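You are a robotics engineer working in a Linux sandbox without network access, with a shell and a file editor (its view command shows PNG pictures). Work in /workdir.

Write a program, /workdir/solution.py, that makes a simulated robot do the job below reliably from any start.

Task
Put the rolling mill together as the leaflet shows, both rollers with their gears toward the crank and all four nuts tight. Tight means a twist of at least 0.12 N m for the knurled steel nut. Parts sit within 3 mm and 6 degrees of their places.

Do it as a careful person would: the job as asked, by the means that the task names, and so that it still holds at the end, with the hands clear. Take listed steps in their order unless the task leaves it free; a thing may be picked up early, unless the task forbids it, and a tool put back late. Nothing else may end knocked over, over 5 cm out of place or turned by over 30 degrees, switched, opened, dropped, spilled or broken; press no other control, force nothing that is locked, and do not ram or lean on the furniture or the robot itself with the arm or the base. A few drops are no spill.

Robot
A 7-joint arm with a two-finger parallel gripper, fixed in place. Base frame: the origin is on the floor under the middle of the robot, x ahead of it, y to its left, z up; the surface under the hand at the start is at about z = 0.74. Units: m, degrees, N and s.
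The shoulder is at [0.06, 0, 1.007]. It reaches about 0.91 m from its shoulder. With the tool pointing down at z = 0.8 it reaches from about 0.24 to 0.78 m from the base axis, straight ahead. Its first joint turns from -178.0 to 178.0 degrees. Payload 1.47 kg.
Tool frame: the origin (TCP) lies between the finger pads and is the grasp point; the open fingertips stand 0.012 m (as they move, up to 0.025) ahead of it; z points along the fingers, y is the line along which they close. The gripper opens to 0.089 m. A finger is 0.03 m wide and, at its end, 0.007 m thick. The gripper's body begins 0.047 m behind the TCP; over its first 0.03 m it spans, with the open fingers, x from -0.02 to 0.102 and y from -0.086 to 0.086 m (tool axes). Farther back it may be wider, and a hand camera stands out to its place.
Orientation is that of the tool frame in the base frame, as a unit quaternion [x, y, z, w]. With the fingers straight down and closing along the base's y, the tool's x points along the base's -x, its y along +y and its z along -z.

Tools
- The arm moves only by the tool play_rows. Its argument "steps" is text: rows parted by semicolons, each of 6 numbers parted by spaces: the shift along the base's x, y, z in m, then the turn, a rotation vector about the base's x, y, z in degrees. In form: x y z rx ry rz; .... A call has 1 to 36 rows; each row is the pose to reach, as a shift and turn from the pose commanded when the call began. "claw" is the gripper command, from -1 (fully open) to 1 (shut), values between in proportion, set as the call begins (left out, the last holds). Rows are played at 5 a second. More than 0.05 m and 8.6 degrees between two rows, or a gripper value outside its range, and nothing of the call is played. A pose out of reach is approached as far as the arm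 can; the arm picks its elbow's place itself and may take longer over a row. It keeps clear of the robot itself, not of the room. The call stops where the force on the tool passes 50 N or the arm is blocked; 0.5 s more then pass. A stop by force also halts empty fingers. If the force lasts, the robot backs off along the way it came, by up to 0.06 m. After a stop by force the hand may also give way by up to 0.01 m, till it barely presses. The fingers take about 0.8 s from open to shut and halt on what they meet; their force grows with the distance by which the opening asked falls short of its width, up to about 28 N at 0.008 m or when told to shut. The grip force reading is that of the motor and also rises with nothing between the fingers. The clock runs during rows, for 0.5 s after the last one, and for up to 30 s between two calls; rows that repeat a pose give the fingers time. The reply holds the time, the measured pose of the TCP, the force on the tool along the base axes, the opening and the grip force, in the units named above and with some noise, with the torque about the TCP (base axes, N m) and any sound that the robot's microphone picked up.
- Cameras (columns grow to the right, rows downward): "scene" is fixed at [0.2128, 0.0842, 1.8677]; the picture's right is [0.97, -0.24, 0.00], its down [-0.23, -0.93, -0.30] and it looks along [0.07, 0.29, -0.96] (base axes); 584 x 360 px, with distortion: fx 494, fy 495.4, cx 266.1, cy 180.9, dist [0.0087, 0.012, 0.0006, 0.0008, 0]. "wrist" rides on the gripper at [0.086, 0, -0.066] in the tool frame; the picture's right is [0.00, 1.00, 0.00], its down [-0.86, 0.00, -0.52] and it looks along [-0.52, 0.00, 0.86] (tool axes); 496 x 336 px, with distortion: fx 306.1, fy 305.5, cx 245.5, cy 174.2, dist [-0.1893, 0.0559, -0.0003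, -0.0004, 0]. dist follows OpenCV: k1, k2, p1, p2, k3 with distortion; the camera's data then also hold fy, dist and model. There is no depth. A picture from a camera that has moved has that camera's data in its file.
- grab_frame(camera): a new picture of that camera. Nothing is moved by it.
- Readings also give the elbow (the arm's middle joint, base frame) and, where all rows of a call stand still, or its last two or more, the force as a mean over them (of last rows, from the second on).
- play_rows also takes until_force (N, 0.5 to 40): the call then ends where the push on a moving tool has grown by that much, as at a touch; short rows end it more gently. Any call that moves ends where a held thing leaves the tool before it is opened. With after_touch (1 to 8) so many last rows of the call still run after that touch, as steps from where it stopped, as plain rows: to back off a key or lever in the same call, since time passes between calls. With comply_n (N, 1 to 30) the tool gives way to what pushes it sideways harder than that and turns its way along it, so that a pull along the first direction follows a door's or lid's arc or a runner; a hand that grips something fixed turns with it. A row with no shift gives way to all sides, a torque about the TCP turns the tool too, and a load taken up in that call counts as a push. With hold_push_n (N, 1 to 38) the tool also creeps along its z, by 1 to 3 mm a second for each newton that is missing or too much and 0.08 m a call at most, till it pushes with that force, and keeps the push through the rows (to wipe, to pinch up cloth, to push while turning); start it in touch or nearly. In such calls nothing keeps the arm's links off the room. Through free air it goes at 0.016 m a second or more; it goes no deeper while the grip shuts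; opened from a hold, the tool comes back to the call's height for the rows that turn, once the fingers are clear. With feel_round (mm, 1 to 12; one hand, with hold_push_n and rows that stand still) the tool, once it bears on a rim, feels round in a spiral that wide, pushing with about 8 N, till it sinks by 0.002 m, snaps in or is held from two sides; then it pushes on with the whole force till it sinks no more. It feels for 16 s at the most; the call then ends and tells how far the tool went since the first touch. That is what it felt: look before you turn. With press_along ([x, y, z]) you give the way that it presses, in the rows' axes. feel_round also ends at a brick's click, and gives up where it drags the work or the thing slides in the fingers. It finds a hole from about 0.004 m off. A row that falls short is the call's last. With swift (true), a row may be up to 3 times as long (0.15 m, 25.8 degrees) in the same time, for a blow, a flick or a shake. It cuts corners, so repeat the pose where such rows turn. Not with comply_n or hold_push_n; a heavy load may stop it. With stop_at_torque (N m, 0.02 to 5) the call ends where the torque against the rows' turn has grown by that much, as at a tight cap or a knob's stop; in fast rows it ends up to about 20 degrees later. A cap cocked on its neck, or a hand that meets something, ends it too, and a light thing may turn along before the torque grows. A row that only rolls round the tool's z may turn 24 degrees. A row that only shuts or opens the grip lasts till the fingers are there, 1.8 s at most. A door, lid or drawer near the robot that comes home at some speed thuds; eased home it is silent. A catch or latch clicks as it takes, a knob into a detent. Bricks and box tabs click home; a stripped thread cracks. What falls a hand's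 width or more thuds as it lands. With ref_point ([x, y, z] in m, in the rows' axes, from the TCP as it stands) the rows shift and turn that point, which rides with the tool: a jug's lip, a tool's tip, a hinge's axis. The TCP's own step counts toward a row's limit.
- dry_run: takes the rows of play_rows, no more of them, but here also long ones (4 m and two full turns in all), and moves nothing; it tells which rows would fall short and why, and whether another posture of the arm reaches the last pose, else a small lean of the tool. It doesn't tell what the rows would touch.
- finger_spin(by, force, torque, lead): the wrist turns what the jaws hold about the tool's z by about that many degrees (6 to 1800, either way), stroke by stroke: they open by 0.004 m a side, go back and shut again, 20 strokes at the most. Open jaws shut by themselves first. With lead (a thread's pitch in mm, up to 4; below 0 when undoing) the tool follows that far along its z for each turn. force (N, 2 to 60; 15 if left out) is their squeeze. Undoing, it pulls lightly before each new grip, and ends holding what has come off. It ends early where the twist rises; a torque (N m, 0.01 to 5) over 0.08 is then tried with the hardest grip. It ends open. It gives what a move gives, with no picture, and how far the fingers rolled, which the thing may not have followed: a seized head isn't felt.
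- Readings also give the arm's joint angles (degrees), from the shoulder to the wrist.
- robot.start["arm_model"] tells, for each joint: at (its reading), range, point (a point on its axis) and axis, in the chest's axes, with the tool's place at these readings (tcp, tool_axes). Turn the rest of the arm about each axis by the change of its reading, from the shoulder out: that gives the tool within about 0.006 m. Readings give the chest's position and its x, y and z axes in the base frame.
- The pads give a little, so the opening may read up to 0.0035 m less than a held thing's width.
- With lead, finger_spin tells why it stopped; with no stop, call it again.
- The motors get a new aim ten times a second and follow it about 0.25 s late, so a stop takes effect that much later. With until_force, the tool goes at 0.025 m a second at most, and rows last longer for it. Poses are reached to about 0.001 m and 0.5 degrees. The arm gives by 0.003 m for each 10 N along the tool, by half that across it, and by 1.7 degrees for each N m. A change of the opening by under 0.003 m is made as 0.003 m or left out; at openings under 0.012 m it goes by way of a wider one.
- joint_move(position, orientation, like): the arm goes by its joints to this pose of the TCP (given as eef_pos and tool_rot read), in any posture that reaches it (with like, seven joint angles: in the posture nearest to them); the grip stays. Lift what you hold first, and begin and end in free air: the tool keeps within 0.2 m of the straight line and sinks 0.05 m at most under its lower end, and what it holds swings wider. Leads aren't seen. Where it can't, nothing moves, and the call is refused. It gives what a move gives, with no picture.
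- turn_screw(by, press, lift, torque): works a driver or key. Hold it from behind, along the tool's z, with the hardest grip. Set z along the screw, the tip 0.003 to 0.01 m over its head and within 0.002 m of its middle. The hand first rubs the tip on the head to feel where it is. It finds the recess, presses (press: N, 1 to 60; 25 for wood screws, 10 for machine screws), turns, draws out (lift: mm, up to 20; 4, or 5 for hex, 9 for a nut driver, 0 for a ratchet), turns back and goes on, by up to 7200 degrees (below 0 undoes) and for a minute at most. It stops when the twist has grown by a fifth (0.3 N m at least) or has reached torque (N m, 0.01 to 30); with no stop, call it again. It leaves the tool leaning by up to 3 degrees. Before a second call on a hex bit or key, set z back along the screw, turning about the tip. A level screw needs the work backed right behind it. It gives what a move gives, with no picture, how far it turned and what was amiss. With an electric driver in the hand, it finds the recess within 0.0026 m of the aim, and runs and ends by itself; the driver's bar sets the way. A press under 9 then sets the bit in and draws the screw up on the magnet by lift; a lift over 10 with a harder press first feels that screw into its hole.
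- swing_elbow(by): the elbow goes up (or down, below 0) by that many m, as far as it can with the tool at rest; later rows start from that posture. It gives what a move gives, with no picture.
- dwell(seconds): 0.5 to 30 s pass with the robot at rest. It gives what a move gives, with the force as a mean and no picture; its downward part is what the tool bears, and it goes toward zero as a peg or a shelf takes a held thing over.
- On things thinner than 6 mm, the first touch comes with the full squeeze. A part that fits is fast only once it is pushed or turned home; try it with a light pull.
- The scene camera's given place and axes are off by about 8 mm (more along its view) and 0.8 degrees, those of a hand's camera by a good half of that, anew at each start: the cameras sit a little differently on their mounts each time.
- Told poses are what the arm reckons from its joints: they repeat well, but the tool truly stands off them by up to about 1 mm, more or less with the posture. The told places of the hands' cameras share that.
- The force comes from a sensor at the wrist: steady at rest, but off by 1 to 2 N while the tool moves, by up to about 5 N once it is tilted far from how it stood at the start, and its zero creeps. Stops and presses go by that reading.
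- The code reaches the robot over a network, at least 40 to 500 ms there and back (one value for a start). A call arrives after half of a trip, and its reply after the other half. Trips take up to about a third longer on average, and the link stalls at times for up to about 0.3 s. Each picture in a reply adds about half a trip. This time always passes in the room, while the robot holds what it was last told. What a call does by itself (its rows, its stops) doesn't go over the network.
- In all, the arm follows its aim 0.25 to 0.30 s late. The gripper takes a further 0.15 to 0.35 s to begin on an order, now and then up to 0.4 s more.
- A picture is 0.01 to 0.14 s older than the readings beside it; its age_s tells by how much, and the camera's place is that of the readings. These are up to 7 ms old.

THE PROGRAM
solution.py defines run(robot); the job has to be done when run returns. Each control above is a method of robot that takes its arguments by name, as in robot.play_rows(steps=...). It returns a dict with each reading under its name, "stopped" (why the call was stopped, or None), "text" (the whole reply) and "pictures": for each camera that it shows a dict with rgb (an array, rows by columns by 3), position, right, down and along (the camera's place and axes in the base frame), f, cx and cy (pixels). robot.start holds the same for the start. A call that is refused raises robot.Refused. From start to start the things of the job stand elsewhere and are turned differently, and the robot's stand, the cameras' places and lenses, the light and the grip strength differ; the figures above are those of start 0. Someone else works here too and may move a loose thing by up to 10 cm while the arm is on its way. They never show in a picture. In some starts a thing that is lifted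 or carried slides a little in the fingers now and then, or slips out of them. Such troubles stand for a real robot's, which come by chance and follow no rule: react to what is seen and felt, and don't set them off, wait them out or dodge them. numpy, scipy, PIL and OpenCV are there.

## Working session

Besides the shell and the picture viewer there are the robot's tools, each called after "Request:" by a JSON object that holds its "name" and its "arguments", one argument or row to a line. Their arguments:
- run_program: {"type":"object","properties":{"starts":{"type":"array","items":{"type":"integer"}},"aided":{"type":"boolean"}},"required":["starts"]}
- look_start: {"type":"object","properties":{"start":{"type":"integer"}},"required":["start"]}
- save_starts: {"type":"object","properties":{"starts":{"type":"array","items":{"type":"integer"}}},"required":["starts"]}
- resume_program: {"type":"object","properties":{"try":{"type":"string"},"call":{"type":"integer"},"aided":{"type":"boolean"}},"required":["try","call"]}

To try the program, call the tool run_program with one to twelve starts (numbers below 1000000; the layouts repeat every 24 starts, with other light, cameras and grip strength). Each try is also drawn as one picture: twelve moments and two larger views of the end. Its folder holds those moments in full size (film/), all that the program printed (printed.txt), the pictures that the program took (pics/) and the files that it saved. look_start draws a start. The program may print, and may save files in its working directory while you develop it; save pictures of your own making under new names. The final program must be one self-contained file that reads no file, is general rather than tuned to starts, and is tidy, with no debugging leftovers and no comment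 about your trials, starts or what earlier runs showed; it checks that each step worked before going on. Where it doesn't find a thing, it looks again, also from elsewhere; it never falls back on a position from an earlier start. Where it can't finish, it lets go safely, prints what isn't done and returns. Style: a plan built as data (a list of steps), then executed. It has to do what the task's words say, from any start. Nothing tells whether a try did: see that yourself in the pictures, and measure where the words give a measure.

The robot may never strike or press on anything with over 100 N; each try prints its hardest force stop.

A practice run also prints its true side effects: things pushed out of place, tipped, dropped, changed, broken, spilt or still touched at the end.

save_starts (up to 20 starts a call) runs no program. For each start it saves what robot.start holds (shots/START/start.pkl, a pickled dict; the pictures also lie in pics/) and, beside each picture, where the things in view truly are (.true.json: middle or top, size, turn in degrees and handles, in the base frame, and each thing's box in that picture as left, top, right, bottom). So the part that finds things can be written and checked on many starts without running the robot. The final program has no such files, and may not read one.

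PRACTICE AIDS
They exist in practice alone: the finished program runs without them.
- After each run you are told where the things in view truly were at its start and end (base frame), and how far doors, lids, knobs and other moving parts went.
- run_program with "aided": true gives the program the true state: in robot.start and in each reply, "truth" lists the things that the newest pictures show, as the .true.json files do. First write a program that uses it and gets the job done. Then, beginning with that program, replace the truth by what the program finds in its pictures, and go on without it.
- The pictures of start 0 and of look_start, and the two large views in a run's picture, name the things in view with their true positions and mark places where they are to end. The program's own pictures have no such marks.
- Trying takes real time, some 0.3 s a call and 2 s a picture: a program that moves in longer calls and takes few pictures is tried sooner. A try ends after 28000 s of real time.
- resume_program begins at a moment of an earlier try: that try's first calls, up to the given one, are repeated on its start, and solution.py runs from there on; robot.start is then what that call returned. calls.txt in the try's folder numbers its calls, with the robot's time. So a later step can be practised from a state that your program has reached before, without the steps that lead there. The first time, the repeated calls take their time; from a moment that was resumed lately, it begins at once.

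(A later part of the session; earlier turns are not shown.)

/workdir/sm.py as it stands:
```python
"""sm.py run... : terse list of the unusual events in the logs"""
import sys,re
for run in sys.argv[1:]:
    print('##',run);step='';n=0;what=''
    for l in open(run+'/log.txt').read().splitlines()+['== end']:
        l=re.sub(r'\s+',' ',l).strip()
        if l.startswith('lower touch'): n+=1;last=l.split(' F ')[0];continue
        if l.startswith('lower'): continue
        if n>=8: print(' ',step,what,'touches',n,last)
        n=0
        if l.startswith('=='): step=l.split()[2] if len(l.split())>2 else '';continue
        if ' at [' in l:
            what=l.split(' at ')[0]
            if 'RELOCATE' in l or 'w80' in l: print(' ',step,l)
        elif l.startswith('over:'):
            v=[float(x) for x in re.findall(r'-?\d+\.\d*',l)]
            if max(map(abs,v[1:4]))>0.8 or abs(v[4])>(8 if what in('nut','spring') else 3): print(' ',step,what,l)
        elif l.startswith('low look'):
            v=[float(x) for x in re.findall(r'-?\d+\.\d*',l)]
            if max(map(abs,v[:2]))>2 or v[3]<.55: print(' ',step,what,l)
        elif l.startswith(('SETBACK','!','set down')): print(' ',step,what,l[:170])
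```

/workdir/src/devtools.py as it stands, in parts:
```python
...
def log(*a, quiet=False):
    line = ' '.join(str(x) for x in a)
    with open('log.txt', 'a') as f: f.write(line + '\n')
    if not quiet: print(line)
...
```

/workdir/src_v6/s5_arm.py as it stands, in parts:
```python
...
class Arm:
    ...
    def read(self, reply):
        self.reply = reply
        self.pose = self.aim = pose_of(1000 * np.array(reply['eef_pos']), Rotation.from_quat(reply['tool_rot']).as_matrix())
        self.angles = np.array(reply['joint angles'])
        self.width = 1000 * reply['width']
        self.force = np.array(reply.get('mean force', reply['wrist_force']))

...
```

Request:
{"name": "run_program", "arguments": {
  "starts": [72,73,74,75,76,77,78,79,80,81,82,83]
}}

```text
start 72: the program ran to its end; ended at 3184 s after 1410 calls; force stops 0; side effects: none; picture: runs/025_start72/film.png
truly, at the start (base frame, m): tall bronze bearing middle [0.004, 0.476, 0.753], turned 43.0 degrees; low brass bearing middle [0.285, 0.698, 0.748], turned -160.0 degrees; dark bearing cap middle [0.08, 0.607, 0.749], turned -3.0 degrees; tall bronze bearing middle [0.087, 0.487, 0.753], turned 13.0 degrees; low brass bearing middle [0.168, 0.445, 0.748], turned -36.0 degrees; dark bearing cap middle [0.309, 0.562, 0.749], turned -144.0 degrees; steel roller middle [0.626, 0.166, 0.765], turned 43.0 degrees; steel roller middle [0.678, 0.219, 0.765], turned 43.0 degrees; red spring middle [0.413, 0.552, 0.75], turned 142.0 degrees; red spring middle [0.351, 0.584, 0.75], turned -27.0 degrees; red spring middle [0.343, 0.447, 0.75], turned 171.0 degrees; red spring middle [0.353, 0.257, 0.75], turned 60.0 degrees; green top bridge middle [0.193, 0.344, 0.752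], turned 133.0 degrees; small brass gear middle [0.7, 0.353, 0.752], turned -141.0 degrees; small brass gear middle [0.544, 0.296, 0.752], turned 156.0 degrees; large gear with handle middle [0.654, 0.019, 0.766], turned -149.0 degrees
truly, at the end (base frame, m): tall bronze bearing middle [0.447, 0.355, 0.778], turned -45.0 degrees; low brass bearing middle [0.447, 0.355, 0.819], turned 135.0 degrees; dark bearing cap middle [0.447, 0.355, 0.836], turned -45.0 degrees; tall bronze bearing middle [0.383, 0.42, 0.778], turned -45.0 degrees; low brass bearing middle [0.383, 0.42, 0.819], turned -45.0 degrees; dark bearing cap middle [0.383, 0.419, 0.836], turned 135.0 degrees; steel roller middle [0.419, 0.384, 0.791], turned -136.0 degrees; steel roller middle [0.419, 0.384, 0.827], turned 55.0 degrees; red spring middle [0.425, 0.334, 0.801], turned -26.0 degrees; green top bridge middle [0.415, 0.387, 0.857], turned -45.0 degrees; small brass gear middle [0.383, 0.419, 0.869], turned -137.0 degrees; small brass gear middle [0.446, 0.355, 0.869], turned -151.0 degrees; large gear with handle middle [0.414, 0.387, 0.883], turned -45.0 degrees; knurled steel nut middle [0.404, 0.44, 0.871], turned -44.0 degrees; knurled steel nut middle [0.362, 0.398, 0.871], turned 65.0 degrees; knurled steel nut middle [0.468, 0.376, 0.871], turned -15.0 degrees
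spot_mill 0.5
spot_mill 0.8668864369392395
spot_mill 0.8485324382781982
mill [414.74 386.57 739.24   0.     0.   -44.85] share 0.89 views 8 mount [ 3.23  1.37 -8.03 -0.19  0.27 -0.21]
mill [414.75 386.62 739.68   0.     0.   -44.98] share 0.91 views 10 mount [ 3.72  2.08 -8.39 -0.08  0.16 -0.11]
parts [2, 1, 1, 2, 2, 2, 2, 4, 4]
Trying to fit a bearing cap: the arm was stopped: the held thing left the tool; the commanded pose is now the measured one.
Trying to fit the bridge: the bridge does not go down to its seat.
Trying to fit a small gear: the small gear does not go down to its seat.
The rolling mill is together.

start 73: the program ran to its end; ended at 2811 s after 1265 calls; force stops 0; side effects: none; picture: runs/025_start73/film.png
truly, at the start (base frame, m): tall bronze bearing middle [0.126, 0.39, 0.753], turned 24.0 degrees; low brass bearing middle [0.304, 0.303, 0.748], turned -53.0 degrees; dark bearing cap middle [0.088, 0.501, 0.749], turned 2.0 degrees; tall bronze bearing middle [0.419, 0.479, 0.753], turned 37.0 degrees; low brass bearing middle [0.505, 0.495, 0.748], turned -140.0 degrees; dark bearing cap middle [0.189, 0.441, 0.749], turned -177.0 degrees; steel roller middle [0.696, 0.096, 0.765], turned 43.0 degrees; steel roller middle [0.749, 0.148, 0.765], turned 43.0 degrees; red spring middle [0.384, 0.353, 0.75], turned 39.0 degrees; red spring middle [0.302, 0.377, 0.75], turned 140.0 degrees; red spring middle [0.437, 0.389, 0.75], turned 102.0 degrees; red spring middle [0.221, 0.31, 0.75], turned -44.0 degrees; green top bridge middle [0.385, 0.162, 0.752], turned -132.0 degrees; small brass gear middle [0.627, 0.339, 0.752], turned -64.0 degrees; small brass gear middle [0.511, 0.195, 0.752], turned 172.0 degrees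; large gear with handle middle [0.52, 0.047, 0.766], turned -180.0 degrees
truly, at the end (base frame, m): tall bronze bearing middle [0.518, 0.285, 0.778], turned -45.0 degrees; low brass bearing middle [0.518, 0.285, 0.819], turned -45.0 degrees; dark bearing cap middle [0.518, 0.285, 0.836], turned -45.0 degrees; tall bronze bearing middle [0.454, 0.349, 0.778], turned -45.0 degrees; low brass bearing middle [0.454, 0.349, 0.819], turned 135.0 degrees; dark bearing cap middle [0.455, 0.348, 0.836], turned 135.0 degrees; steel roller middle [0.489, 0.314, 0.791], turned -136.0 degrees; steel roller middle [0.49, 0.313, 0.827], turned -140.0 degrees; red spring middle [0.497, 0.263, 0.801], turned -60.0 degrees; green top bridge middle [0.487, 0.316, 0.857], turned 135.0 degrees; small brass gear middle [0.455, 0.348, 0.869], turned -137.0 degrees; small brass gear middle [0.519, 0.285, 0.869], turned -37.0 degrees; large gear with handle middle [0.487, 0.316, 0.883], turned 135.0 degrees; knurled steel nut middle [0.539, 0.306, 0.871], turned 134.0 degrees; knurled steel nut middle [0.433, 0.327, 0.871], turned 130.0 degrees; knurled steel nut middle [0.475, 0.369, 0.871], turned 119.0 degrees
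spot_mill 0.8214596509933472
spot_mill 0.8757165670394897
mill [485.9  316.17 739.42   0.     0.   -45.11] share 0.92 views 8 mount [ 3.61 -3.86 -9.5   0.27 -0.09  0.33]
mill [485.97 316.08 739.     0.     0.   -44.9 ] share 0.88 views 10 mount [ 3.47 -4.1  -9.09  0.24 -0.07  0.11]
parts [2, 1, 1, 2, 2, 2, 2, 4, 4]
Trying to screw on a nut: the arm was stopped: stopped in row 9: the held thing left the tool; the commanded pose is now the measured one.
The rolling mill is together.

start 74: the program ran to its end; ended at 3068 s after 1424 calls; force stops 0; side effects: none; picture: runs/025_start74/film.png
truly, at the start (base frame, m): tall bronze bearing middle [0.438, 0.516, 0.753], turned -163.0 degrees; low brass bearing middle [0.207, 0.512, 0.748], turned -39.0 degrees; dark bearing cap middle [0.244, 0.374, 0.749], turned -4.0 degrees; tall bronze bearing middle [0.509, 0.444, 0.753], turned -97.0 degrees; low brass bearing middle [0.395, 0.424, 0.748], turned 23.0 degrees; dark bearing cap middle [0.354, 0.629, 0.749], turned -22.0 degrees; steel roller middle [0.696, 0.095, 0.765], turned 43.0 degrees; steel roller middle [0.749, 0.148, 0.765], turned 43.0 degrees; red spring middle [0.269, 0.504, 0.75], turned -168.0 degrees; red spring middle [0.355, 0.359, 0.75], turned 71.0 degrees; red spring middle [0.341, 0.47, 0.75], turned -158.0 degrees; red spring middle [0.618, 0.338, 0.75], turned 76.0 degrees; green top bridge middle [0.364, 0.176, 0.752], turned -32.0 degrees; small brass gear middle [0.873, 0.281, 0.752], turned 131.0 degrees; small brass gear middle [0.591, 0.266, 0.752], turned -14.0 degrees; large gear with handle middle [0.513, 0.105, 0.766], turned -161.0 degrees
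truly, at the end (base frame, m): tall bronze bearing middle [0.518, 0.285, 0.778], turned 135.0 degrees; low brass bearing middle [0.518, 0.284, 0.819], turned -45.0 degrees; dark bearing cap middle [0.454, 0.348, 0.836], turned -45.0 degrees; tall bronze bearing middle [0.454, 0.349, 0.778], turned -45.0 degrees; low brass bearing middle [0.454, 0.349, 0.819], turned -45.0 degrees; dark bearing cap middle [0.518, 0.284, 0.836], turned -45.0 degrees; steel roller middle [0.49, 0.313, 0.791], turned -136.0 degrees; steel roller middle [0.49, 0.313, 0.827], turned -138.0 degrees; red spring middle [0.497, 0.263, 0.801], turned -180.0 degrees; green top bridge middle [0.486, 0.316, 0.857], turned -46.0 degrees; small brass gear middle [0.518, 0.284, 0.869], turned 157.0 degrees; small brass gear middle [0.454, 0.348, 0.869], turned 90.0 degrees; large gear with handle middle [0.486, 0.316, 0.883], turned 135.0 degrees; knurled steel nut middle [0.496, 0.263, 0.871], turned -14.0 degrees; knurled steel nut middle [0.475, 0.369, 0.871], turned 135.0 degrees; knurled steel nut middle [0.433, 0.327, 0.871], turned 44.0 degrees
spot_mill 0.8920832276344299
spot_mill 0.8399564027786255
mill [485.91 315.77 739.14   0.     0.   -44.83] share 0.91 views 8 mount [-1.08 -0.07  0.19 -0.31  0.1  -0.71]
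mill [486.04 315.76 738.88   0.     0.   -44.97] share 0.86 views 10 mount [-0.57 -0.2   0.17 -0.34 -0.04 -0.61]
parts [2, 1, 1, 2, 2, 2, 2, 4, 4]
Trying to fit a tall bearing: the arm was stopped: stopped in row 6: the held thing left the tool; the commanded pose is now the measured one.
Trying to fit a bearing cap: the arm was stopped: stopped in row 5: the held thing left the tool; the commanded pose is now the measured one.
Trying to screw on a nut: the arm was stopped: stopped in row 10: the held thing left the tool; the commanded pose is now the measured one.
The rolling mill is together.

start 75: the program ran to its end; ended at 2550 s after 1095 calls; force stops 0; side effects: none; picture: runs/025_start75/film.png
truly, at the start (base frame, m): tall bronze bearing middle [0.536, 0.261, 0.753], turned -119.0 degrees; low brass bearing middle [0.509, 0.149, 0.748], turned 79.0 degrees; dark bearing cap middle [0.603, 0.145, 0.749], turned -147.0 degrees; tall bronze bearing middle [0.433, 0.286, 0.753], turned -143.0 degrees; low brass bearing middle [0.365, 0.21, 0.748], turned -175.0 degrees; dark bearing cap middle [0.407, 0.116, 0.749], turned -96.0 degrees; steel roller middle [0.51, -0.375, 0.765], turned -2.0 degrees; steel roller middle [0.584, -0.375, 0.765], turned -2.0 degrees; red spring middle [0.653, 0.057, 0.75], turned 1.0 degrees; red spring middle [0.428, 0.168, 0.75], turned 14.0 degrees; red spring middle [0.545, 0.012, 0.75], turned -118.0 degrees; red spring middle [0.539, 0.094, 0.75], turned 38.0 degrees; green top bridge middle [0.404, -0.003, 0.752], turned -64.0 degrees; small brass gear middle [0.417, -0.355, 0.752], turned -143.0 degrees; small brass gear middle [0.464, -0.22, 0.752], turned 23.0 degrees; large gear with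 handle middle [0.342, -0.187, 0.766], turned -126.0 degrees
truly, at the end (base frame, m): tall bronze bearing middle [0.517, -0.024, 0.778], turned -90.0 degrees; low brass bearing middle [0.517, -0.024, 0.819], turned 90.0 degrees; dark bearing cap middle [0.517, -0.025, 0.836], turned -90.0 degrees; tall bronze bearing middle [0.517, -0.115, 0.778], turned 90.0 degrees; low brass bearing middle [0.517, -0.116, 0.819], turned 90.0 degrees; dark bearing cap middle [0.517, -0.115, 0.836], turned -90.0 degrees; steel roller middle [0.517, -0.075, 0.791], turned 178.0 degrees; steel roller middle [0.517, -0.075, 0.827], turned 9.0 degrees; red spring middle [0.487, -0.115, 0.801], turned -15.0 degrees; green top bridge middle [0.516, -0.07, 0.857], turned -90.0 degrees; small brass gear middle [0.516, -0.115, 0.869], turned -113.0 degrees; small brass gear middle [0.516, -0.025, 0.869], turned 37.0 degrees; large gear with handle middle [0.516, -0.07, 0.883], turned 91.0 degrees; knurled steel nut middle [0.547, -0.025, 0.871], turned 45.0 degrees; knurled steel nut middle [0.487, -0.025, 0.871], turned -60.0 degrees; knurled steel nut middle [0.487, -0.115, 0.871], turned 135.0 degrees
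spot_mill 0.787650465965271
spot_mill 0.8733363747596741
mill [516.2  -69.91 739.67  -0.    -0.   -90.13] share 0.94 views 8 mount [-2.51  2.99 -0.5  -0.09 -0.08  0.21]
mill [516.18 -69.89 739.65  -0.    -0.   -90.06] share 0.91 views 10 mount [-2.51  3.19 -0.59 -0.06 -0.07  0.17]
parts [2, 1, 1, 2, 2, 2, 2, 4, 4]
The rolling mill is together.

start 76: the program ran to its end; ended at 2726 s after 1124 calls; force stops 0; side effects: none; picture: runs/025_start76/film.png
truly, at the start (base frame, m): tall bronze bearing middle [0.612, 0.177, 0.753], turned -178.0 degrees; low brass bearing middle [0.449, 0.212, 0.748], turned -32.0 degrees; dark bearing cap middle [0.308, 0.252, 0.749], turned -87.0 degrees; tall bronze bearing middle [0.489, 0.04, 0.753], turned -63.0 degrees; low brass bearing middle [0.607, 0.101, 0.748], turned 87.0 degrees; dark bearing cap middle [0.613, -0.065, 0.749], turned 36.0 degrees; steel roller middle [0.51, -0.425, 0.765], turned -2.0 degrees; steel roller middle [0.584, -0.425, 0.765], turned -2.0 degrees; red spring middle [0.419, 0.108, 0.75], turned 177.0 degrees; red spring middle [0.306, 0.054, 0.75], turned -22.0 degrees; red spring middle [0.531, -0.032, 0.75], turned 82.0 degrees; red spring middle [0.427, -0.079, 0.75], turned -116.0 degrees; green top bridge middle [0.355, -0.074, 0.752], turned -91.0 degrees; small brass gear middle [0.376, -0.458, 0.752], turned -161.0 degrees; small brass gear middle [0.353, -0.223, 0.752], turned 41.0 degrees; large gear with handle middle [0.521, -0.255, 0.766], turned 78.0 degrees
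truly, at the end (base frame, m): tall bronze bearing middle [0.518, -0.165, 0.778], turned 90.0 degrees; low brass bearing middle [0.518, -0.165, 0.819], turned -90.0 degrees; dark bearing cap middle [0.517, -0.166, 0.836], turned -90.0 degrees; tall bronze bearing middle [0.518, -0.074, 0.778], turned -90.0 degrees; low brass bearing middle [0.518, -0.074, 0.819], turned 90.0 degrees; dark bearing cap middle [0.517, -0.075, 0.836], turned 90.0 degrees; steel roller middle [0.518, -0.125, 0.791], turned 179.0 degrees; steel roller middle [0.518, -0.125, 0.827], turned 176.0 degrees; red spring middle [0.487, -0.164, 0.801], turned -36.0 degrees; green top bridge middle [0.518, -0.12, 0.857], turned -90.0 degrees; small brass gear middle [0.518, -0.165, 0.869], turned -115.0 degrees; small brass gear middle [0.518, -0.075, 0.869], turned 70.0 degrees; large gear with handle middle [0.518, -0.12, 0.883], turned 89.0 degrees; knurled steel nut middle [0.487, -0.165, 0.871], turned -15.0 degrees; knurled steel nut middle [0.487, -0.075, 0.871], turned 106.0 degrees; knurled steel nut middle [0.547, -0.165, 0.871], turned -134.0 degrees
spot_mill 0.5606527328491211
spot_mill 0.9065628051757812
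mill [ 518.05 -120.41  739.71   -0.     -0.    -90.22] share 0.89 views 8 mount [ 4.62 -3.32  0.66 -0.07 -0.46 -0.25]
mill [ 518.05 -120.46  739.36   -0.     -0.    -90.02] share 0.88 views 10 mount [ 4.55 -3.1   0.65 -0.   -0.45 -0.47]
parts [2, 1, 1, 2, 2, 2, 2, 4, 4]
The rolling mill is together.

start 77: the program ran to its end; ended at 2863 s after 1197 calls; force stops 0; side effects: none; picture: runs/025_start77/film.png
truly, at the start (base frame, m): tall bronze bearing middle [0.207, 0.47, 0.753], turned 173.0 degrees; low brass bearing middle [0.462, 0.477, 0.748], turned 16.0 degrees; dark bearing cap middle [0.143, 0.53, 0.749], turned 143.0 degrees; tall bronze bearing middle [0.28, 0.533, 0.753], turned -144.0 degrees; low brass bearing middle [0.379, 0.577, 0.748], turned 48.0 degrees; dark bearing cap middle [0.343, 0.424, 0.749], turned 89.0 degrees; steel roller middle [0.661, 0.131, 0.765], turned 43.0 degrees; steel roller middle [0.713, 0.183, 0.765], turned 43.0 degrees; red spring middle [0.366, 0.508, 0.75], turned 159.0 degrees; red spring middle [0.298, 0.662, 0.75], turned 48.0 degrees; red spring middle [0.266, 0.438, 0.75], turned -62.0 degrees; red spring middle [0.075, 0.496, 0.75], turned 177.0 degrees; green top bridge middle [0.279, 0.318, 0.752], turned -98.0 degrees; small brass gear middle [0.715, 0.0, 0.752], turned -58.0 degrees; small brass gear middle [0.527, 0.258, 0.752], turned 141.0 degrees; large gear with handle middle [0.457, 0.208, 0.766], turned 105.0 degrees
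truly, at the end (base frame, m): tall bronze bearing middle [0.483, 0.32, 0.778], turned 135.0 degrees; low brass bearing middle [0.419, 0.384, 0.819], turned -45.0 degrees; dark bearing cap middle [0.483, 0.32, 0.836], turned 135.0 degrees; tall bronze bearing middle [0.418, 0.384, 0.778], turned 135.0 degrees; low brass bearing middle [0.483, 0.32, 0.819], turned -45.0 degrees; dark bearing cap middle [0.419, 0.384, 0.836], turned -45.0 degrees; steel roller middle [0.454, 0.349, 0.791], turned -136.0 degrees; steel roller middle [0.455, 0.348, 0.827], turned -138.0 degrees; red spring middle [0.397, 0.362, 0.801], turned -29.0 degrees; red spring middle [0.461, 0.299, 0.801], turned 129.0 degrees; green top bridge middle [0.451, 0.352, 0.857], turned 135.0 degrees; small brass gear middle [0.483, 0.321, 0.869], turned -29.0 degrees; small brass gear middle [0.419, 0.384, 0.869], turned -129.0 degrees; large gear with handle middle [0.451, 0.353, 0.883], turned 134.0 degrees; knurled steel nut middle [0.461, 0.299, 0.871], turned -61.0 degrees; knurled steel nut middle [0.503, 0.341, 0.871], turned 105.0 degrees
spot_mill 0.7445452809333801
spot_mill 0.7279811501502991
mill [451.49 351.84 739.29   0.     0.   -45.15] share 0.91 views 8 mount [ 0.25 -6.69  5.4  -0.03 -0.19 -0.14]
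mill [451.5  351.86 739.35   0.     0.   -45.01] share 0.89 views 10 mount [ 0.28 -6.63  5.32 -0.04 -0.2  -0.28]
parts [2, 1, 1, 2, 2, 2, 2, 4, 4]
The rolling mill is together.

start 78: the program ran to its end; ended at 2686 s after 1165 calls; force stops 0; side effects: none; picture: runs/025_start78/film.png
truly, at the start (base frame, m): tall bronze bearing middle [0.323, 0.399, 0.753], turned 12.0 degrees; low brass bearing middle [0.482, 0.137, 0.748], turned 117.0 degrees; dark bearing cap middle [0.585, 0.364, 0.749], turned 174.0 degrees; tall bronze bearing middle [0.768, 0.401, 0.753], turned 108.0 degrees; low brass bearing middle [0.665, 0.245, 0.748], turned -104.0 degrees; dark bearing cap middle [0.512, 0.313, 0.749], turned -12.0 degrees; steel roller middle [0.56, -0.275, 0.765], turned -2.0 degrees; steel roller middle [0.634, -0.275, 0.765], turned -2.0 degrees; red spring middle [0.461, 0.193, 0.75], turned 139.0 degrees; red spring middle [0.569, 0.223, 0.75], turned 145.0 degrees; red spring middle [0.481, -0.031, 0.75], turned 142.0 degrees; red spring middle [0.359, 0.202, 0.75], turned -178.0 degrees; green top bridge middle [0.414, 0.329, 0.752], turned -106.0 degrees; small brass gear middle [0.824, -0.171, 0.752], turned 64.0 degrees; small brass gear middle [0.545, -0.101, 0.752], turned 134.0 degrees; large gear with handle middle [0.65, 0.15, 0.766], turned 171.0 degrees
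truly, at the end (base frame, m): tall bronze bearing middle [0.567, -0.015, 0.778], turned -90.0 degrees; low brass bearing middle [0.568, 0.076, 0.819], turned 90.0 degrees; dark bearing cap middle [0.567, -0.015, 0.836], turned 90.0 degrees; tall bronze bearing middle [0.567, 0.076, 0.778], turned -90.0 degrees; low brass bearing middle [0.568, -0.015, 0.819], turned -90.0 degrees; dark bearing cap middle [0.568, 0.075, 0.836], turned -90.0 degrees; steel roller middle [0.568, 0.025, 0.827], turned 176.0 degrees; steel roller middle [0.567, 0.025, 0.791], turned 179.0 degrees; red spring middle [0.537, -0.015, 0.801], turned 143.0 degrees; green top bridge middle [0.567, 0.03, 0.857], turned -90.0 degrees; small brass gear middle [0.567, -0.015, 0.869], turned -149.0 degrees; small brass gear middle [0.567, 0.075, 0.869], turned -166.0 degrees; large gear with handle middle [0.567, 0.03, 0.883], turned -90.0 degrees; knurled steel nut middle [0.597, -0.015, 0.871], turned -60.0 degrees; knurled steel nut middle [0.537, -0.015, 0.871], turned 0.0 degrees; knurled steel nut middle [0.597, 0.075, 0.871], turned 76.0 degrees
spot_mill 0.7114813923835754
spot_mill 0.7784087061882019
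mill [566.78  29.96 739.68  -0.    -0.   -90.22] share 0.90 views 8 mount [ 1.09 -3.76  9.52 -0.19 -0.2  -0.24]
mill [566.78  30.   739.69   0.     0.   -89.99] share 0.90 views 10 mount [ 0.78 -3.55  9.5  -0.15 -0.13 -0.43]
parts [2, 1, 1, 2, 2, 2, 2, 4, 4]
Trying to fit a spring: the jaws did not get the spring.
The rolling mill is together.

start 79: the program ran to its end; ended at 2661 s after 1121 calls; force stops 0; side effects: none; picture: runs/025_start79/film.png
truly, at the start (base frame, m): tall bronze bearing middle [0.517, -0.327, 0.753], turned -115.0 degrees; low brass bearing middle [0.489, -0.159, 0.748], turned -147.0 degrees; dark bearing cap middle [0.634, -0.313, 0.749], turned 40.0 degrees; tall bronze bearing middle [0.455, -0.407, 0.753], turned -88.0 degrees; low brass bearing middle [0.44, -0.238, 0.748], turned -118.0 degrees; dark bearing cap middle [0.391, -0.347, 0.749], turned -26.0 degrees; steel roller middle [0.06, -0.661, 0.765], turned -47.0 degrees; steel roller middle [0.113, -0.713, 0.765], turned -47.0 degrees; red spring middle [0.536, -0.248, 0.75], turned -1.0 degrees; red spring middle [0.412, -0.118, 0.75], turned 165.0 degrees; red spring middle [0.314, -0.349, 0.75], turned -9.0 degrees; red spring middle [0.332, -0.146, 0.75], turned -7.0 degrees; green top bridge middle [0.249, -0.271, 0.752], turned -91.0 degrees; small brass gear middle [-0.05, -0.747, 0.752], turned -43.0 degrees; small brass gear middle [-0.14, -0.648, 0.752], turned 39.0 degrees; large gear with handle middle [0.15, -0.355, 0.766], turned -23.0 degrees
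truly, at the end (base frame, m): tall bronze bearing middle [0.248, -0.482, 0.778], turned -135.0 degrees; low brass bearing middle [0.249, -0.482, 0.819], turned -135.0 degrees; dark bearing cap middle [0.249, -0.482, 0.836], turned 46.0 degrees; tall bronze bearing middle [0.313, -0.418, 0.778], turned -135.0 degrees; low brass bearing middle [0.313, -0.418, 0.819], turned -135.0 degrees; dark bearing cap middle [0.312, -0.419, 0.836], turned -135.0 degrees; steel roller middle [0.277, -0.454, 0.827], turned -41.0 degrees; steel roller middle [0.277, -0.454, 0.791], turned 134.0 degrees; red spring middle [0.228, -0.461, 0.801], turned 135.0 degrees; green top bridge middle [0.28, -0.45, 0.857], turned -135.0 degrees; small brass gear middle [0.312, -0.418, 0.869], turned 16.0 degrees; small brass gear middle [0.249, -0.482, 0.869], turned 84.0 degrees; large gear with handle middle [0.28, -0.451, 0.883], turned -135.0 degrees; knurled steel nut middle [0.27, -0.503, 0.871], turned 150.0 degrees; knurled steel nut middle [0.334, -0.44, 0.871], turned -8.0 degrees; knurled steel nut middle [0.291, -0.397, 0.871], turned -61.0 degrees
spot_mill 0.8173328638076782
spot_mill 0.8740968108177185
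mill [ 279.9  -449.89  738.99   -0.     -0.   -135.36] share 0.94 views 8 mount [ 1.76  0.34 -4.31 -0.32 -0.29  0.4 ]
mill [ 279.92 -449.84  739.12   -0.     -0.   -135.04] share 0.91 views 10 mount [ 1.23  0.87 -4.74 -0.24 -0.16  0.13]
parts [2, 1, 1, 2, 2, 2, 2, 4, 4]
The rolling mill is together.

start 80: the program ran to its end; ended at 3314 s after 1637 calls; force stops 0; side effects: ml nut on the floor; picture: runs/025_start80/film.png
truly, at the start (base frame, m): tall bronze bearing middle [0.267, 0.509, 0.753], turned -1.0 degrees; low brass bearing middle [0.202, 0.416, 0.748], turned -128.0 degrees; dark bearing cap middle [0.22, 0.584, 0.749], turned 96.0 degrees; tall bronze bearing middle [0.547, 0.556, 0.753], turned 70.0 degrees; low brass bearing middle [0.371, 0.515, 0.748], turned 51.0 degrees; dark bearing cap middle [0.394, 0.67, 0.749], turned 142.0 degrees; steel roller middle [0.696, 0.237, 0.765], turned 43.0 degrees; steel roller middle [0.749, 0.289, 0.765], turned 43.0 degrees; red spring middle [0.452, 0.57, 0.75], turned 148.0 degrees; red spring middle [0.148, 0.65, 0.75], turned 97.0 degrees; red spring middle [0.295, 0.686, 0.75], turned -51.0 degrees; red spring middle [0.232, 0.703, 0.75], turned 98.0 degrees; green top bridge middle [0.36, 0.375, 0.752], turned -110.0 degrees; small brass gear middle [0.546, 0.144, 0.752], turned 127.0 degrees; small brass gear middle [0.659, 0.063, 0.752], turned 51.0 degrees; large gear with handle middle [0.566, 0.347, 0.766], turned 78.0 degrees
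truly, at the end (base frame, m): tall bronze bearing middle [0.453, 0.489, 0.778], turned 135.0 degrees; low brass bearing middle [0.453, 0.49, 0.819], turned -45.0 degrees; steel roller middle [0.488, 0.454, 0.791], turned -136.0 degrees; steel roller middle [0.489, 0.455, 0.827], turned -135.0 degrees; red spring middle [0.474, 0.51, 0.801], turned 147.0 degrees; red spring middle [0.432, 0.469, 0.801], turned 55.0 degrees; small brass gear middle [0.546, 0.144, 0.752], turned 127.0 degrees; large gear with handle middle [0.566, 0.347, 0.766], turned 78.0 degrees; white gift box middle [0.047, 0.762, 0.759], turned -42.0 degrees; yellow gift box middle [0.106, 0.82, 0.759], turned -44.0 degrees; blue gift box middle [0.164, 0.879, 0.759], turned -46.0 degrees; red tape gun middle [-0.013, 0.869, 0.769], turned 47.0 degrees
spot_mill 0.7408737540245056
spot_mill 0.7545335292816162
spot_mill 0.724576473236084
spot_mill 0.7999421954154968
mill [485.51 457.62 740.11   0.     0.   -45.02] share 0.88 views 8 mount [-1.74  2.44  0.51  0.01  0.06 -0.06]
mill [485.58 457.65 740.14   0.     0.   -45.07] share 0.82 views 10 mount [-1.34  2.46  0.23 -0.02 -0.03 -0.04]
parts [2, 1, 1, 2, 2, 2, 2, 4, 4]
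Trying to fit a spring: the jaws did not get the spring.
Trying to screw on a nut: the nut slid in the jaws.
Trying to screw on a nut: the arm was stopped: the held thing left the tool; the commanded pose is now the measured one.
Trying to screw on a nut: there is no nut that the hand can bring to its place.
Trying to screw on a nut: there is no nut that the hand can bring to its place.
Trying to screw on a nut: there is no nut that the hand can bring to its place.
Trying to screw on a nut: there is no nut that the hand can bring to its place.
Trying to screw on a nut: there is no nut that the hand can bring to its place.
Trying to screw on a nut: there is no nut that the hand can bring to its place.
Trying to screw on a nut: there is no nut that the hand can bring to its place.
Trying to screw on a nut: there is no nut that the hand can bring to its place.
Not done: screw on a nut; fit a small gear; fit a small gear; fit the large gear.

start 81: the program ran to its end; ended at 3405 s after 1407 calls; force stops 0; side effects: none; picture: runs/025_start81/film.png
truly, at the start (base frame, m): tall bronze bearing middle [0.086, 0.445, 0.753], turned -33.0 degrees; low brass bearing middle [0.355, 0.626, 0.748], turned 46.0 degrees; dark bearing cap middle [0.144, 0.346, 0.749], turned 46.0 degrees; tall bronze bearing middle [0.133, 0.551, 0.753], turned 84.0 degrees; low brass bearing middle [0.34, 0.524, 0.748], turned 0.0 degrees; dark bearing cap middle [0.251, 0.567, 0.749], turned 24.0 degrees; steel roller middle [0.696, 0.096, 0.765], turned 43.0 degrees; steel roller middle [0.749, 0.148, 0.765], turned 43.0 degrees; red spring middle [0.443, 0.518, 0.75], turned 158.0 degrees; red spring middle [0.52, 0.399, 0.75], turned 12.0 degrees; red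 spring middle [0.194, 0.278, 0.75], turned -45.0 degrees; red spring middle [0.412, 0.208, 0.75], turned 77.0 degrees; green top bridge middle [0.261, 0.362, 0.752], turned -66.0 degrees; small brass gear middle [0.743, -0.034, 0.752], turned -40.0 degrees; small brass gear middle [0.642, 0.017, 0.752], turned 4.0 degrees; large gear with handle middle [0.382, 0.268, 0.766], turned 39.0 degrees
truly, at the end (base frame, m): tall bronze bearing middle [0.518, 0.285, 0.778], turned 135.0 degrees; low brass bearing middle [0.518, 0.285, 0.819], turned 135.0 degrees; dark bearing cap middle [0.454, 0.348, 0.836], turned -45.0 degrees; tall bronze bearing middle [0.454, 0.349, 0.778], turned 135.0 degrees; low brass bearing middle [0.454, 0.349, 0.819], turned -45.0 degrees; dark bearing cap middle [0.518, 0.285, 0.836], turned -45.0 degrees; steel roller middle [0.49, 0.313, 0.827], turned -138.0 degrees; steel roller middle [0.49, 0.313, 0.791], turned -136.0 degrees; red spring middle [0.497, 0.264, 0.801], turned -62.0 degrees; green top bridge middle [0.486, 0.316, 0.857], turned 135.0 degrees; small brass gear middle [0.518, 0.285, 0.869], turned -9.0 degrees; small brass gear middle [0.455, 0.349, 0.869], turned 49.0 degrees; large gear with handle middle [0.486, 0.316, 0.883], turned 135.0 degrees; knurled steel nut middle [0.539, 0.306, 0.871], turned 170.0 degrees; knurled steel nut middle [0.496, 0.263, 0.871], turned -45.0 degrees; knurled steel nut middle [0.433, 0.327, 0.871], turned -104.0 degrees
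spot_mill 0.7560526728630066
spot_mill 0.7507494688034058
mill [485.83 315.79 739.85   0.     0.   -44.69] share 0.88 views 8 mount [ 3.73  0.92  7.67  0.09  0.45 -0.22]
mill [485.86 315.79 739.77   0.     0.   -44.91] share 0.86 views 10 mount [ 4.36  1.    7.59  0.1   0.29 -0.02]
parts [2, 1, 1, 2, 2, 2, 2, 4, 4]
Trying to fit a tall bearing: the arm was stopped: stopped in row 4: the held thing left the tool; the commanded pose is now the measured one.
Trying to screw on a nut: the arm was stopped: stopped in row 7: the held thing left the tool; the commanded pose is now the measured one.
The rolling mill is together.

start 82: the program ran to its end; ended at 2562 s after 1102 calls; force stops 0; side effects: none; picture: runs/025_start82/film.png
truly, at the start (base frame, m): tall bronze bearing middle [0.209, 0.384, 0.753], turned -122.0 degrees; low brass bearing middle [0.33, 0.582, 0.748], turned -76.0 degrees; dark bearing cap middle [0.325, 0.4, 0.749], turned -126.0 degrees; tall bronze bearing middle [0.498, 0.567, 0.753], turned 89.0 degrees; low brass bearing middle [0.222, 0.593, 0.748], turned -43.0 degrees; dark bearing cap middle [0.181, 0.745, 0.749], turned 176.0 degrees; steel roller middle [0.696, 0.237, 0.765], turned 43.0 degrees; steel roller middle [0.749, 0.289, 0.765], turned 43.0 degrees; red spring middle [0.206, 0.457, 0.75], turned -157.0 degrees; red spring middle [0.095, 0.551, 0.75], turned -26.0 degrees; red spring middle [0.368, 0.508, 0.75], turned 129.0 degrees; red spring middle [0.438, 0.518, 0.75], turned 85.0 degrees; green top bridge middle [0.457, 0.194, 0.752], turned 135.0 degrees; small brass gear middle [0.612, 0.41, 0.752], turned 135.0 degrees; small brass gear middle [0.493, 0.301, 0.752], turned 114.0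 degrees; large gear with handle middle [0.387, 0.444, 0.766], turned 54.0 degrees
truly, at the end (base frame, m): tall bronze bearing middle [0.518, 0.426, 0.778], turned 135.0 degrees; low brass bearing middle [0.454, 0.49, 0.819], turned -45.0 degrees; dark bearing cap middle [0.454, 0.49, 0.836], turned 135.0 degrees; tall bronze bearing middle [0.453, 0.49, 0.778], turned -45.0 degrees; low brass bearing middle [0.518, 0.426, 0.819], turned -45.0 degrees; dark bearing cap middle [0.518, 0.426, 0.836], turned 135.0 degrees; steel roller middle [0.489, 0.454, 0.791], turned -136.0 degrees; steel roller middle [0.49, 0.454, 0.827], turned -135.0 degrees; red spring middle [0.496, 0.405, 0.801], turned -65.0 degrees; green top bridge middle [0.486, 0.458, 0.857], turned -46.0 degrees; small brass gear middle [0.517, 0.426, 0.869], turned 74.0 degrees; small brass gear middle [0.454, 0.49, 0.869], turned 143.0 degrees; large gear with handle middle [0.486, 0.458, 0.883], turned 135.0 degrees; knurled steel nut middle [0.475, 0.511, 0.871], turned -45.0 degrees; knurled steel nut middle [0.496, 0.405, 0.871], turned -75.0 degrees; knurled steel nut middle [0.539, 0.447, 0.871], turned 134.0 degrees
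spot_mill 0.8878209590911865
spot_mill 0.7289614081382751
mill [485.62 458.03 739.84   0.     0.   -44.96] share 0.92 views 8 mount [ 1.34 -3.02  8.85  0.    0.46  0.43]
mill [485.64 458.02 739.7    0.     0.   -44.98] share 0.90 views 10 mount [ 1.57 -2.84  8.78  0.04  0.4   0.43]
parts [2, 1, 1, 2, 2, 2, 2, 4, 4]
The rolling mill is together.

start 83: the program ran to its end; ended at 2664 s after 1174 calls; force stops 0; side effects: none; picture: runs/025_start83/film.png
truly, at the start (base frame, m): tall bronze bearing middle [0.723, 0.372, 0.753], turned 137.0 degrees; low brass bearing middle [0.554, 0.269, 0.748], turned -75.0 degrees; dark bearing cap middle [0.415, 0.24, 0.749], turned -61.0 degrees; tall bronze bearing middle [0.641, 0.252, 0.753], turned -148.0 degrees; low brass bearing middle [0.611, 0.132, 0.748], turned -43.0 degrees; dark bearing cap middle [0.486, 0.357, 0.749], turned -17.0 degrees; steel roller middle [0.51, -0.325, 0.765], turned -2.0 degrees; steel roller middle [0.584, -0.325, 0.765], turned -2.0 degrees; red spring middle [0.564, 0.219, 0.75], turned 7.0 degrees; red spring middle [0.594, 0.07, 0.75], turned -172.0 degrees; red spring middle [0.547, 0.148, 0.75], turned 55.0 degrees; green top bridge middle [0.38, 0.125, 0.752], turned -141.0 degrees; small brass gear middle [0.616, -0.089, 0.752], turned -165.0 degrees; small brass gear middle [0.35, -0.253, 0.752], turned 13.0 degrees; large gear with handle middle [0.5, -0.152, 0.766], turned 110.0 degrees; knurled steel nut middle [0.438, -0.354, 0.75], turned 63.0 degrees
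truly, at the end (base frame, m): tall bronze bearing middle [0.518, -0.065, 0.778], turned 90.0 degrees; low brass bearing middle [0.518, -0.065, 0.819], turned -90.0 degrees; dark bearing cap middle [0.518, 0.025, 0.836], turned -90.0 degrees; tall bronze bearing middle [0.518, 0.026, 0.778], turned -90.0 degrees; low brass bearing middle [0.518, 0.026, 0.819], turned -90.0 degrees; dark bearing cap middle [0.517, -0.065, 0.836], turned -90.0 degrees; steel roller middle [0.518, -0.025, 0.791], turned 179.0 degrees; steel roller middle [0.518, -0.025, 0.827], turned 177.0 degrees; red spring middle [0.487, -0.065, 0.801], turned -38.0 degrees; green top bridge middle [0.518, -0.02, 0.857], turned 90.0 degrees; small brass gear middle [0.518, 0.024, 0.869], turned 135.0 degrees; small brass gear middle [0.518, -0.065, 0.869], turned 44.0 degrees; large gear with handle middle [0.518, -0.02, 0.883], turned 90.0 degrees; knurled steel nut middle [0.487, 0.025, 0.871], turned 152.0 degrees; knurled steel nut middle [0.547, -0.065, 0.871], turned 75.0 degrees; knurled steel nut middle [0.547, 0.025, 0.871], turned -90.0 degrees
spot_mill 0.8416721820831299
spot_mill 0.9099666476249695
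mill [517.45 -20.42 739.73  -0.    -0.   -90.06] share 0.91 views 8 mount [ 1.64 -2.55  4.15  0.09  0.09 -0.46]
mill [517.46 -20.45 739.52  -0.    -0.   -90.01] share 0.90 views 10 mount [ 1.73 -2.47  4.32  0.11  0.07 -0.52]
parts [2, 1, 1, 2, 2, 2, 2, 4, 4]
The rolling mill is together.
```

```bash
cd /workdir && cp -r src src_v7; python sm.py runs/025_start7[2348] runs/025_start8[01] | cut -c1-150 | grep -v "there is no nut"
```

```text
## runs/025_start72
  5 spring touches 12 lower touch h 62.7 entry 77
  13 bearing cap ! 597 joint_move the held thing left the tool; the commanded pose is now the measured one []
  13 bearing cap SETBACK the arm was stopped: the held thing left the tool; the commanded pose is now the measured one
  13 bearing cap at [-104. 37. 10.] tilt 90 direct w80/88 lean 45/45
  14 bridge over: w 38.0 slid [1.19 0. 1.35] turn -4.8
  14 bridge SETBACK the bridge does not go down to its seat
  14 bridge set down h 5.9
  19 small gear over: w 17.5 slid [1.15 0. 0.59] turn 10.2
  19 small gear touches 38 lower touch h 11.6 entry 26
  19 small gear SETBACK the small gear does not go down to its seat
  19 small gear set down h 10.8
  20 small gear over: w 17.5 slid [ 1.75 -0. 1.33] turn 6.1
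  20 small gear touches 9 lower touch h 3.4 entry 26
## runs/025_start73
  5 spring over: w 14.8 slid [-0.24 -0. -0.2 ] turn -11.5
  5 spring touches 12 lower touch h 62.3 entry 77
  17 nut at [136. 142. 11.] tilt 90 RELOCATE(90) w21/29 lean 6/6
  17 nut set down h -0.1
  17 nut ! 895 play_rows stopped in row 9: the held thing left the tool; the commanded pose is now the measured one []
  17 nut SETBACK the arm was stopped: stopped in row 9: the held thing left the tool; the commanded pose is now the measured one
  17 nut over: w 20.7 slid [ 1.09 -0. 1. ] turn 6.5
## runs/025_start74
  3 tall bearing ! 123 play_rows stopped in row 6: the held thing left the tool; the commanded pose is now the measured one []
  3 tall bearing SETBACK the arm was stopped: stopped in row 6: the held thing left the tool; the commanded pose is now the measured one
  3 tall bearing at [-200. 32. 10.] tilt 90 RELOCATE(0) w80/88 lean 30/60
  3 tall bearing set down h 0.1
  5 spring over: w 14.8 slid [ 0.01 -0. 0.04] turn -9.5
  5 spring touches 12 lower touch h 62.6 entry 77
  13 bearing cap ! 727 play_rows stopped in row 5: the held thing left the tool; the commanded pose is now the measured one []
  13 bearing cap SETBACK the arm was stopped: stopped in row 5: the held thing left the tool; the commanded pose is now the measured one
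  18 nut ! 1146 play_rows stopped in row 10: the held thing left the tool; the commanded pose is now the measured one []
  18 nut SETBACK the arm was stopped: stopped in row 10: the held thing left the tool; the commanded pose is now the measured one
  18 nut over: w 20.4 slid [ 0.79 -0. 0.95] turn 3.8
  19 small gear over: w 18.0 slid [-0.97 -0. -0.59] turn -6.4
## runs/025_start78
  6 spring SETBACK the jaws did not get the spring
  16 nut over: w 20.3 slid [0.65 0. 0.91] turn 6.1
  17 nut at [ 138. -215. 11.] tilt 90 RELOCATE(90) w21/29 lean 15/15
  17 nut set down h 0.3
  20 small gear touches 10 lower touch h 1.1 entry 26
## runs/025_start80
  7 spring SETBACK the jaws did not get the spring
  15 nut over: w 20.4 slid [-1.67 -0. -1.37] turn -12.4
  15 nut SETBACK the nut slid in the jaws
  15 nut ! 728 joint_move the held thing left the tool; the commanded pose is now the measured one []
  15 nut SETBACK the arm was stopped: the held thing left the tool; the commanded pose is now the measured one
  16 nut at [313. -64. 11.] tilt 90 RELOCATE(90) w21/29 lean 0/0
  16 nut set down h -0.6
  16 nut over: w 20.4 slid [-1.27 0. -1.04] turn -10.8
## runs/025_start81
  2 tall bearing ! 78 play_rows stopped in row 4: the held thing left the tool; the commanded pose is now the measured one []
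  2 tall bearing SETBACK the arm was stopped: stopped in row 4: the held thing left the tool; the commanded pose is now the measured one
  3 tall bearing at [-351. -184. 10.] tilt 90 RELOCATE(0) w80/88 lean 30/60
  3 tall bearing set down h 2.2
  14 bridge touches 11 lower touch h 9.6 entry 26
  15 nut at [123. 54. 11.] tilt 90 RELOCATE(90) w31/40 lean 15/8
  15 nut set down h 0.5
  15 nut at [ 10. -231. 11.] tilt 90 RELOCATE(90) w21/29 lean 15/15
  15 nut set down h 1.5
  15 nut ! 853 play_rows stopped in row 7: the held thing left the tool; the commanded pose is now the measured one []
  15 nut SETBACK the arm was stopped: stopped in row 7: the held thing left the tool; the commanded pose is now the measured one
  16 nut low look [-0.85 -0.53 0. ] score 0.50
  16 nut over: w 20.4 slid [-1.2 0. -1.06] turn -10.1
  18 nut over: w 20.4 slid [0.69 0. 0.9 ] turn 6.4
  20 small gear over: w 17.9 slid [-0.96 -0. -0.63] turn -6.6
```

```bash
cd /workdir && for s in 73 74 80 81; do echo "#### $s"; grep -B9 -A3 "! .*left the tool" runs/025_start$s/log.txt | grep -v "^   pic" | cut -c1-170 | tail -12; done
```

```text
#### 73
travel 0 J [ 61.3   0.4   8.5 121.1   6.5  61.9 -18. ] dJ 8 err [ 0.15 -0.7   0.39  0.1  -0.19 -0.12]
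  set down h -0.1
travel 0 J [ 71.8 -21.4   1.8 156.3   1.3  14.2  -0.7] dJ 2 err [ 0.31  0.17 -0.04 -0.12 -0.16  0.12]
nut at [-300. -109.   11.] tilt 90 direct w21/29 lean 0/90
travel 0 J [ 67.2   0.5   5.7 122.1  -0.1  57.4 165.5] dJ 6 err [-0.4  -0.14  0.58  0.16 -0.    0.  ]
 low look [ 1.18 -0.07  0.  ] score 1.06
 gripped w 20.4 F [0.37 0.71 1.07] in hand [-0.92  0.82 -0.52] share 0.55
      ! 895 play_rows stopped in row 9: the held thing left the tool; the commanded pose is now the measured one []
  SETBACK the arm was stopped: stopped in row 9: the held thing left the tool; the commanded pose is now the measured one
travel 0 J [ 15.  -20.8  -1.5 142.5  36.1  58.1 -99.7] dJ 2 err [-0.59  0.42  0.46 -0.01  0.1   0.14]
#### 74
travel 0 J [ 14.1 -20.9  -0.6 142.5  36.2  58.4 -99.5] dJ 1 err [-0.65 -0.1   0.24 -0.11 -0.13  0.25]
--
 seated 4 at 0: 1.20 above: 0.83 h 5
== step 18 screw on a nut call 1125 clock 2436.6 real 2091
travel 0 J [-13.5  13.9  -0.5 117.4   0.1  17.8   0.2] dJ 0 err [ 0.23  0.3   0.61 -0.02 -0.03  0.25]
nut at [ 488. -183.   11.] tilt 90 direct w21/29 lean 60/30
travel 6 J [ -0.2  24.2  -1.4 106.2 -83.3  47.5 119.1] dJ 1 err [ 0.62 -0.52 -0.14 -0.2   0.32  0.02]
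 low look [-0.11 -0.09  0.  ] score 0.93
 gripped w 20.4 F [-0.12  0.11  1.55] in hand [-0.49  0.73 -1.16] share 0.40
      ! 1146 play_rows stopped in row 10: the held thing left the tool; the commanded pose is now the measured one []
  SETBACK the arm was stopped: stopped in row 10: the held thing left the tool; the commanded pose is now the measured one
travel 3 J [ 14.2 -20.9  -0.7 142.4  36.2  58.5 -99.8] dJ 1 err [ 0.4   0.13 -0.23 -0.   -0.16 -0.14]
#### 80
travel 3 J [  9.   -3.9   5.1 133.4  49.8  67.7  55.6] dJ 5 err [-0.65 -0.43  0.14  0.05 -0.07 -0.1 ]
 low look [ 0.02 -0.4   0.  ] score 0.94
 gripped w 20.4 F [-0.44 -0.18  0.62] in hand [-0.82  0.01  1.2 ] share 0.33
travel 0 J [  32.4   45.3    3.5   65.    42.3   81.9 -110.8] dJ 4 err [ 0.02  0.43  0.   -0.05  0.1  -0.18]
 over: w 20.4 slid [-1.67 -0.   -1.37] turn -12.4
  SETBACK the nut slid in the jaws
      ! 728 joint_move the held thing left the tool; the commanded pose is now the measured one []
  SETBACK the arm was stopped: the held thing left the tool; the commanded pose is now the measured one
travel 0 J [ 49.1 -19.7  -1.3 149.2  -5.4  19.7   7.6] dJ 1 err [-0.05  0.61 -0.13 -0.01 -0.1   0.15]
#### 81
travel 0 J [  13.8  -21.    -0.4  142.4   36.5   58.8 -100. ] dJ 0 err [ 0.27 -0.23 -0.18  0.15  0.2  -0.11]
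--
travel 0 J [ 51.7   8.3   0.8 110.9  12.6  70.7  47.1] dJ 1 err [ 0.29 -0.68 -0.39 -0.03 -0.17 -0.23]
  set down h 1.5
travel 0 J [ 56.9 -21.6   0.7 156.5   0.2  14.1  -0.3] dJ 1 err [-0.04  0.31 -0.53 -0.14 -0.01 -0.23]
nut at [-180.  -66.   11.] tilt 90 direct w21/29 lean 45/45
travel 3 J [ 71.3  -5.    3.2 136.4 -59.8  51.4 113.4] dJ 3 err [ 0.34 -0.57 -0.13  0.06  0.18 -0.12]
 low look [0.02 0.09 0.  ] score 0.94
 gripped w 20.4 F [0.73 0.24 1.42] in hand [-0.38  0.69  0.3 ] share 0.38
      ! 853 play_rows stopped in row 7: the held thing left the tool; the commanded pose is now the measured one []
  SETBACK the arm was stopped: stopped in row 7: the held thing left the tool; the commanded pose is now the measured one
travel 3 J [  14.2  -20.8   -1.   142.2   36.4   58.8 -100.1] dJ 1 err [ 0.05  0.67 -0.24  0.14  0.36 -0.11]
```

```bash
cd /workdir && cat > t50.py <<'E'
import glob,re,collections,numpy as np
R=[]
for run in sorted(glob.glob('runs/01[589]*')+glob.glob('runs/02[015]*')):
    try: L=[re.sub(r'\s+',' ',l).strip() for l in open(run+'/log.txt').read().splitlines()[:3000]]
    except FileNotFoundError: continue
    what=''
    for i,l in enumerate(L):
        if ' at [' in l and not l.startswith('look'): what=l.split(' at ')[0]
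        if l.startswith('over:'):
            v=[float(x) for x in re.findall(r'-?\d+\.\d*',l)]
            n=0;out='?'
            for m in L[i+1:i+400]:
                if m.startswith('lower touch'): n+=1
                if m.startswith('SETBACK'): out=m[8:60];break
                if m.startswith(('seated','==')): out='ok';break
            if len(v)>=5: R.append((what,np.hypot(v[1],v[3]),v[4],n,out,run[5:]))
for k in sorted({r[0] for r in R}):
    A=[r for r in R if r[0]==k];print('##',k,len(A),'fails',sum(r[4]!='ok' for r in A))
    print('  ','; '.join('%.1f/%.0f n%d%s'%(r[1],r[2],r[3],'' if r[4]=='ok' else ' **'+r[4][-22:]+' '+r[5]) for r in sorted(A,key=lambda r:-abs(r[2])) if abs(r[2])>(7 if k in('nut','spring') else 3.5) or r[1]>2 or r[4]!='ok'))
E
python t50.py
```

```text
## bearing cap 70 fails 0
   2.0/1 n0
## bridge 36 fails 2
   1.8/-5 n3 **ot go down to its seat 025_start72; 1.4/-4 n7; 1.3/-3 n36 **ot go down to its seat 015_start11
## large gear 30 fails 6
   1.0/4 n1 **? 015_start10; 0.4/-1 n1 **? 015_start9; 0.1/1 n5 **? 015_start8; 0.0/1 n1 **? 015_start6; 0.1/1 n1 **? 015_start5; 0.0/-0 n1 **? 015_start11
## low bearing 72 fails 1
   0.0/-1 n38 **ot go down to its seat 020_start6
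## nut 135 fails 4
   3.8/-19 n0 **e nut slid in the jaws 021_start59; 2.8/-14 n1; 2.2/-12 n0 **e nut slid in the jaws 025_start80; 3.0/-12 n0; 1.6/-11 n0; 1.6/-10 n0; 0.1/-8 n1; 1.0/-8 n0; 0.6/-7 n1; 0.9/-7 n0; 0.3/-2 n1 **nut does not get tight 015_start10; 0.5/-1 n0 **nut does not get tight 015_start25
## roller 72 fails 0
   
## small gear 62 fails 2
   1.3/10 n38 **ot go down to its seat 025_start72; 1.3/-8 n1; 1.3/-7 n1; 1.1/-7 n0; 1.1/-6 n1; 2.2/6 n9; 1.0/-5 n1; 0.2/4 n1; 0.2/-4 n0; 0.2/-4 n1; 0.2/-4 n1; 0.1/-4 n0; 0.0/-1 n45 **ot go down to its seat 015_start10
## spring 147 fails 0
   0.3/-12 n12; 0.2/-10 n20; 0.4/-10 n6; 0.0/-10 n12; 1.6/-9 n0; 0.7/-8 n0
## tall bearing 87 fails 3
   1.3/4 n11; 0.0/1 n106 **ot go down to its seat 018_start10; 0.2/-0 n37 **ot go down to its seat 015_start9; 0.0/0 n11 **? 018_start10
```

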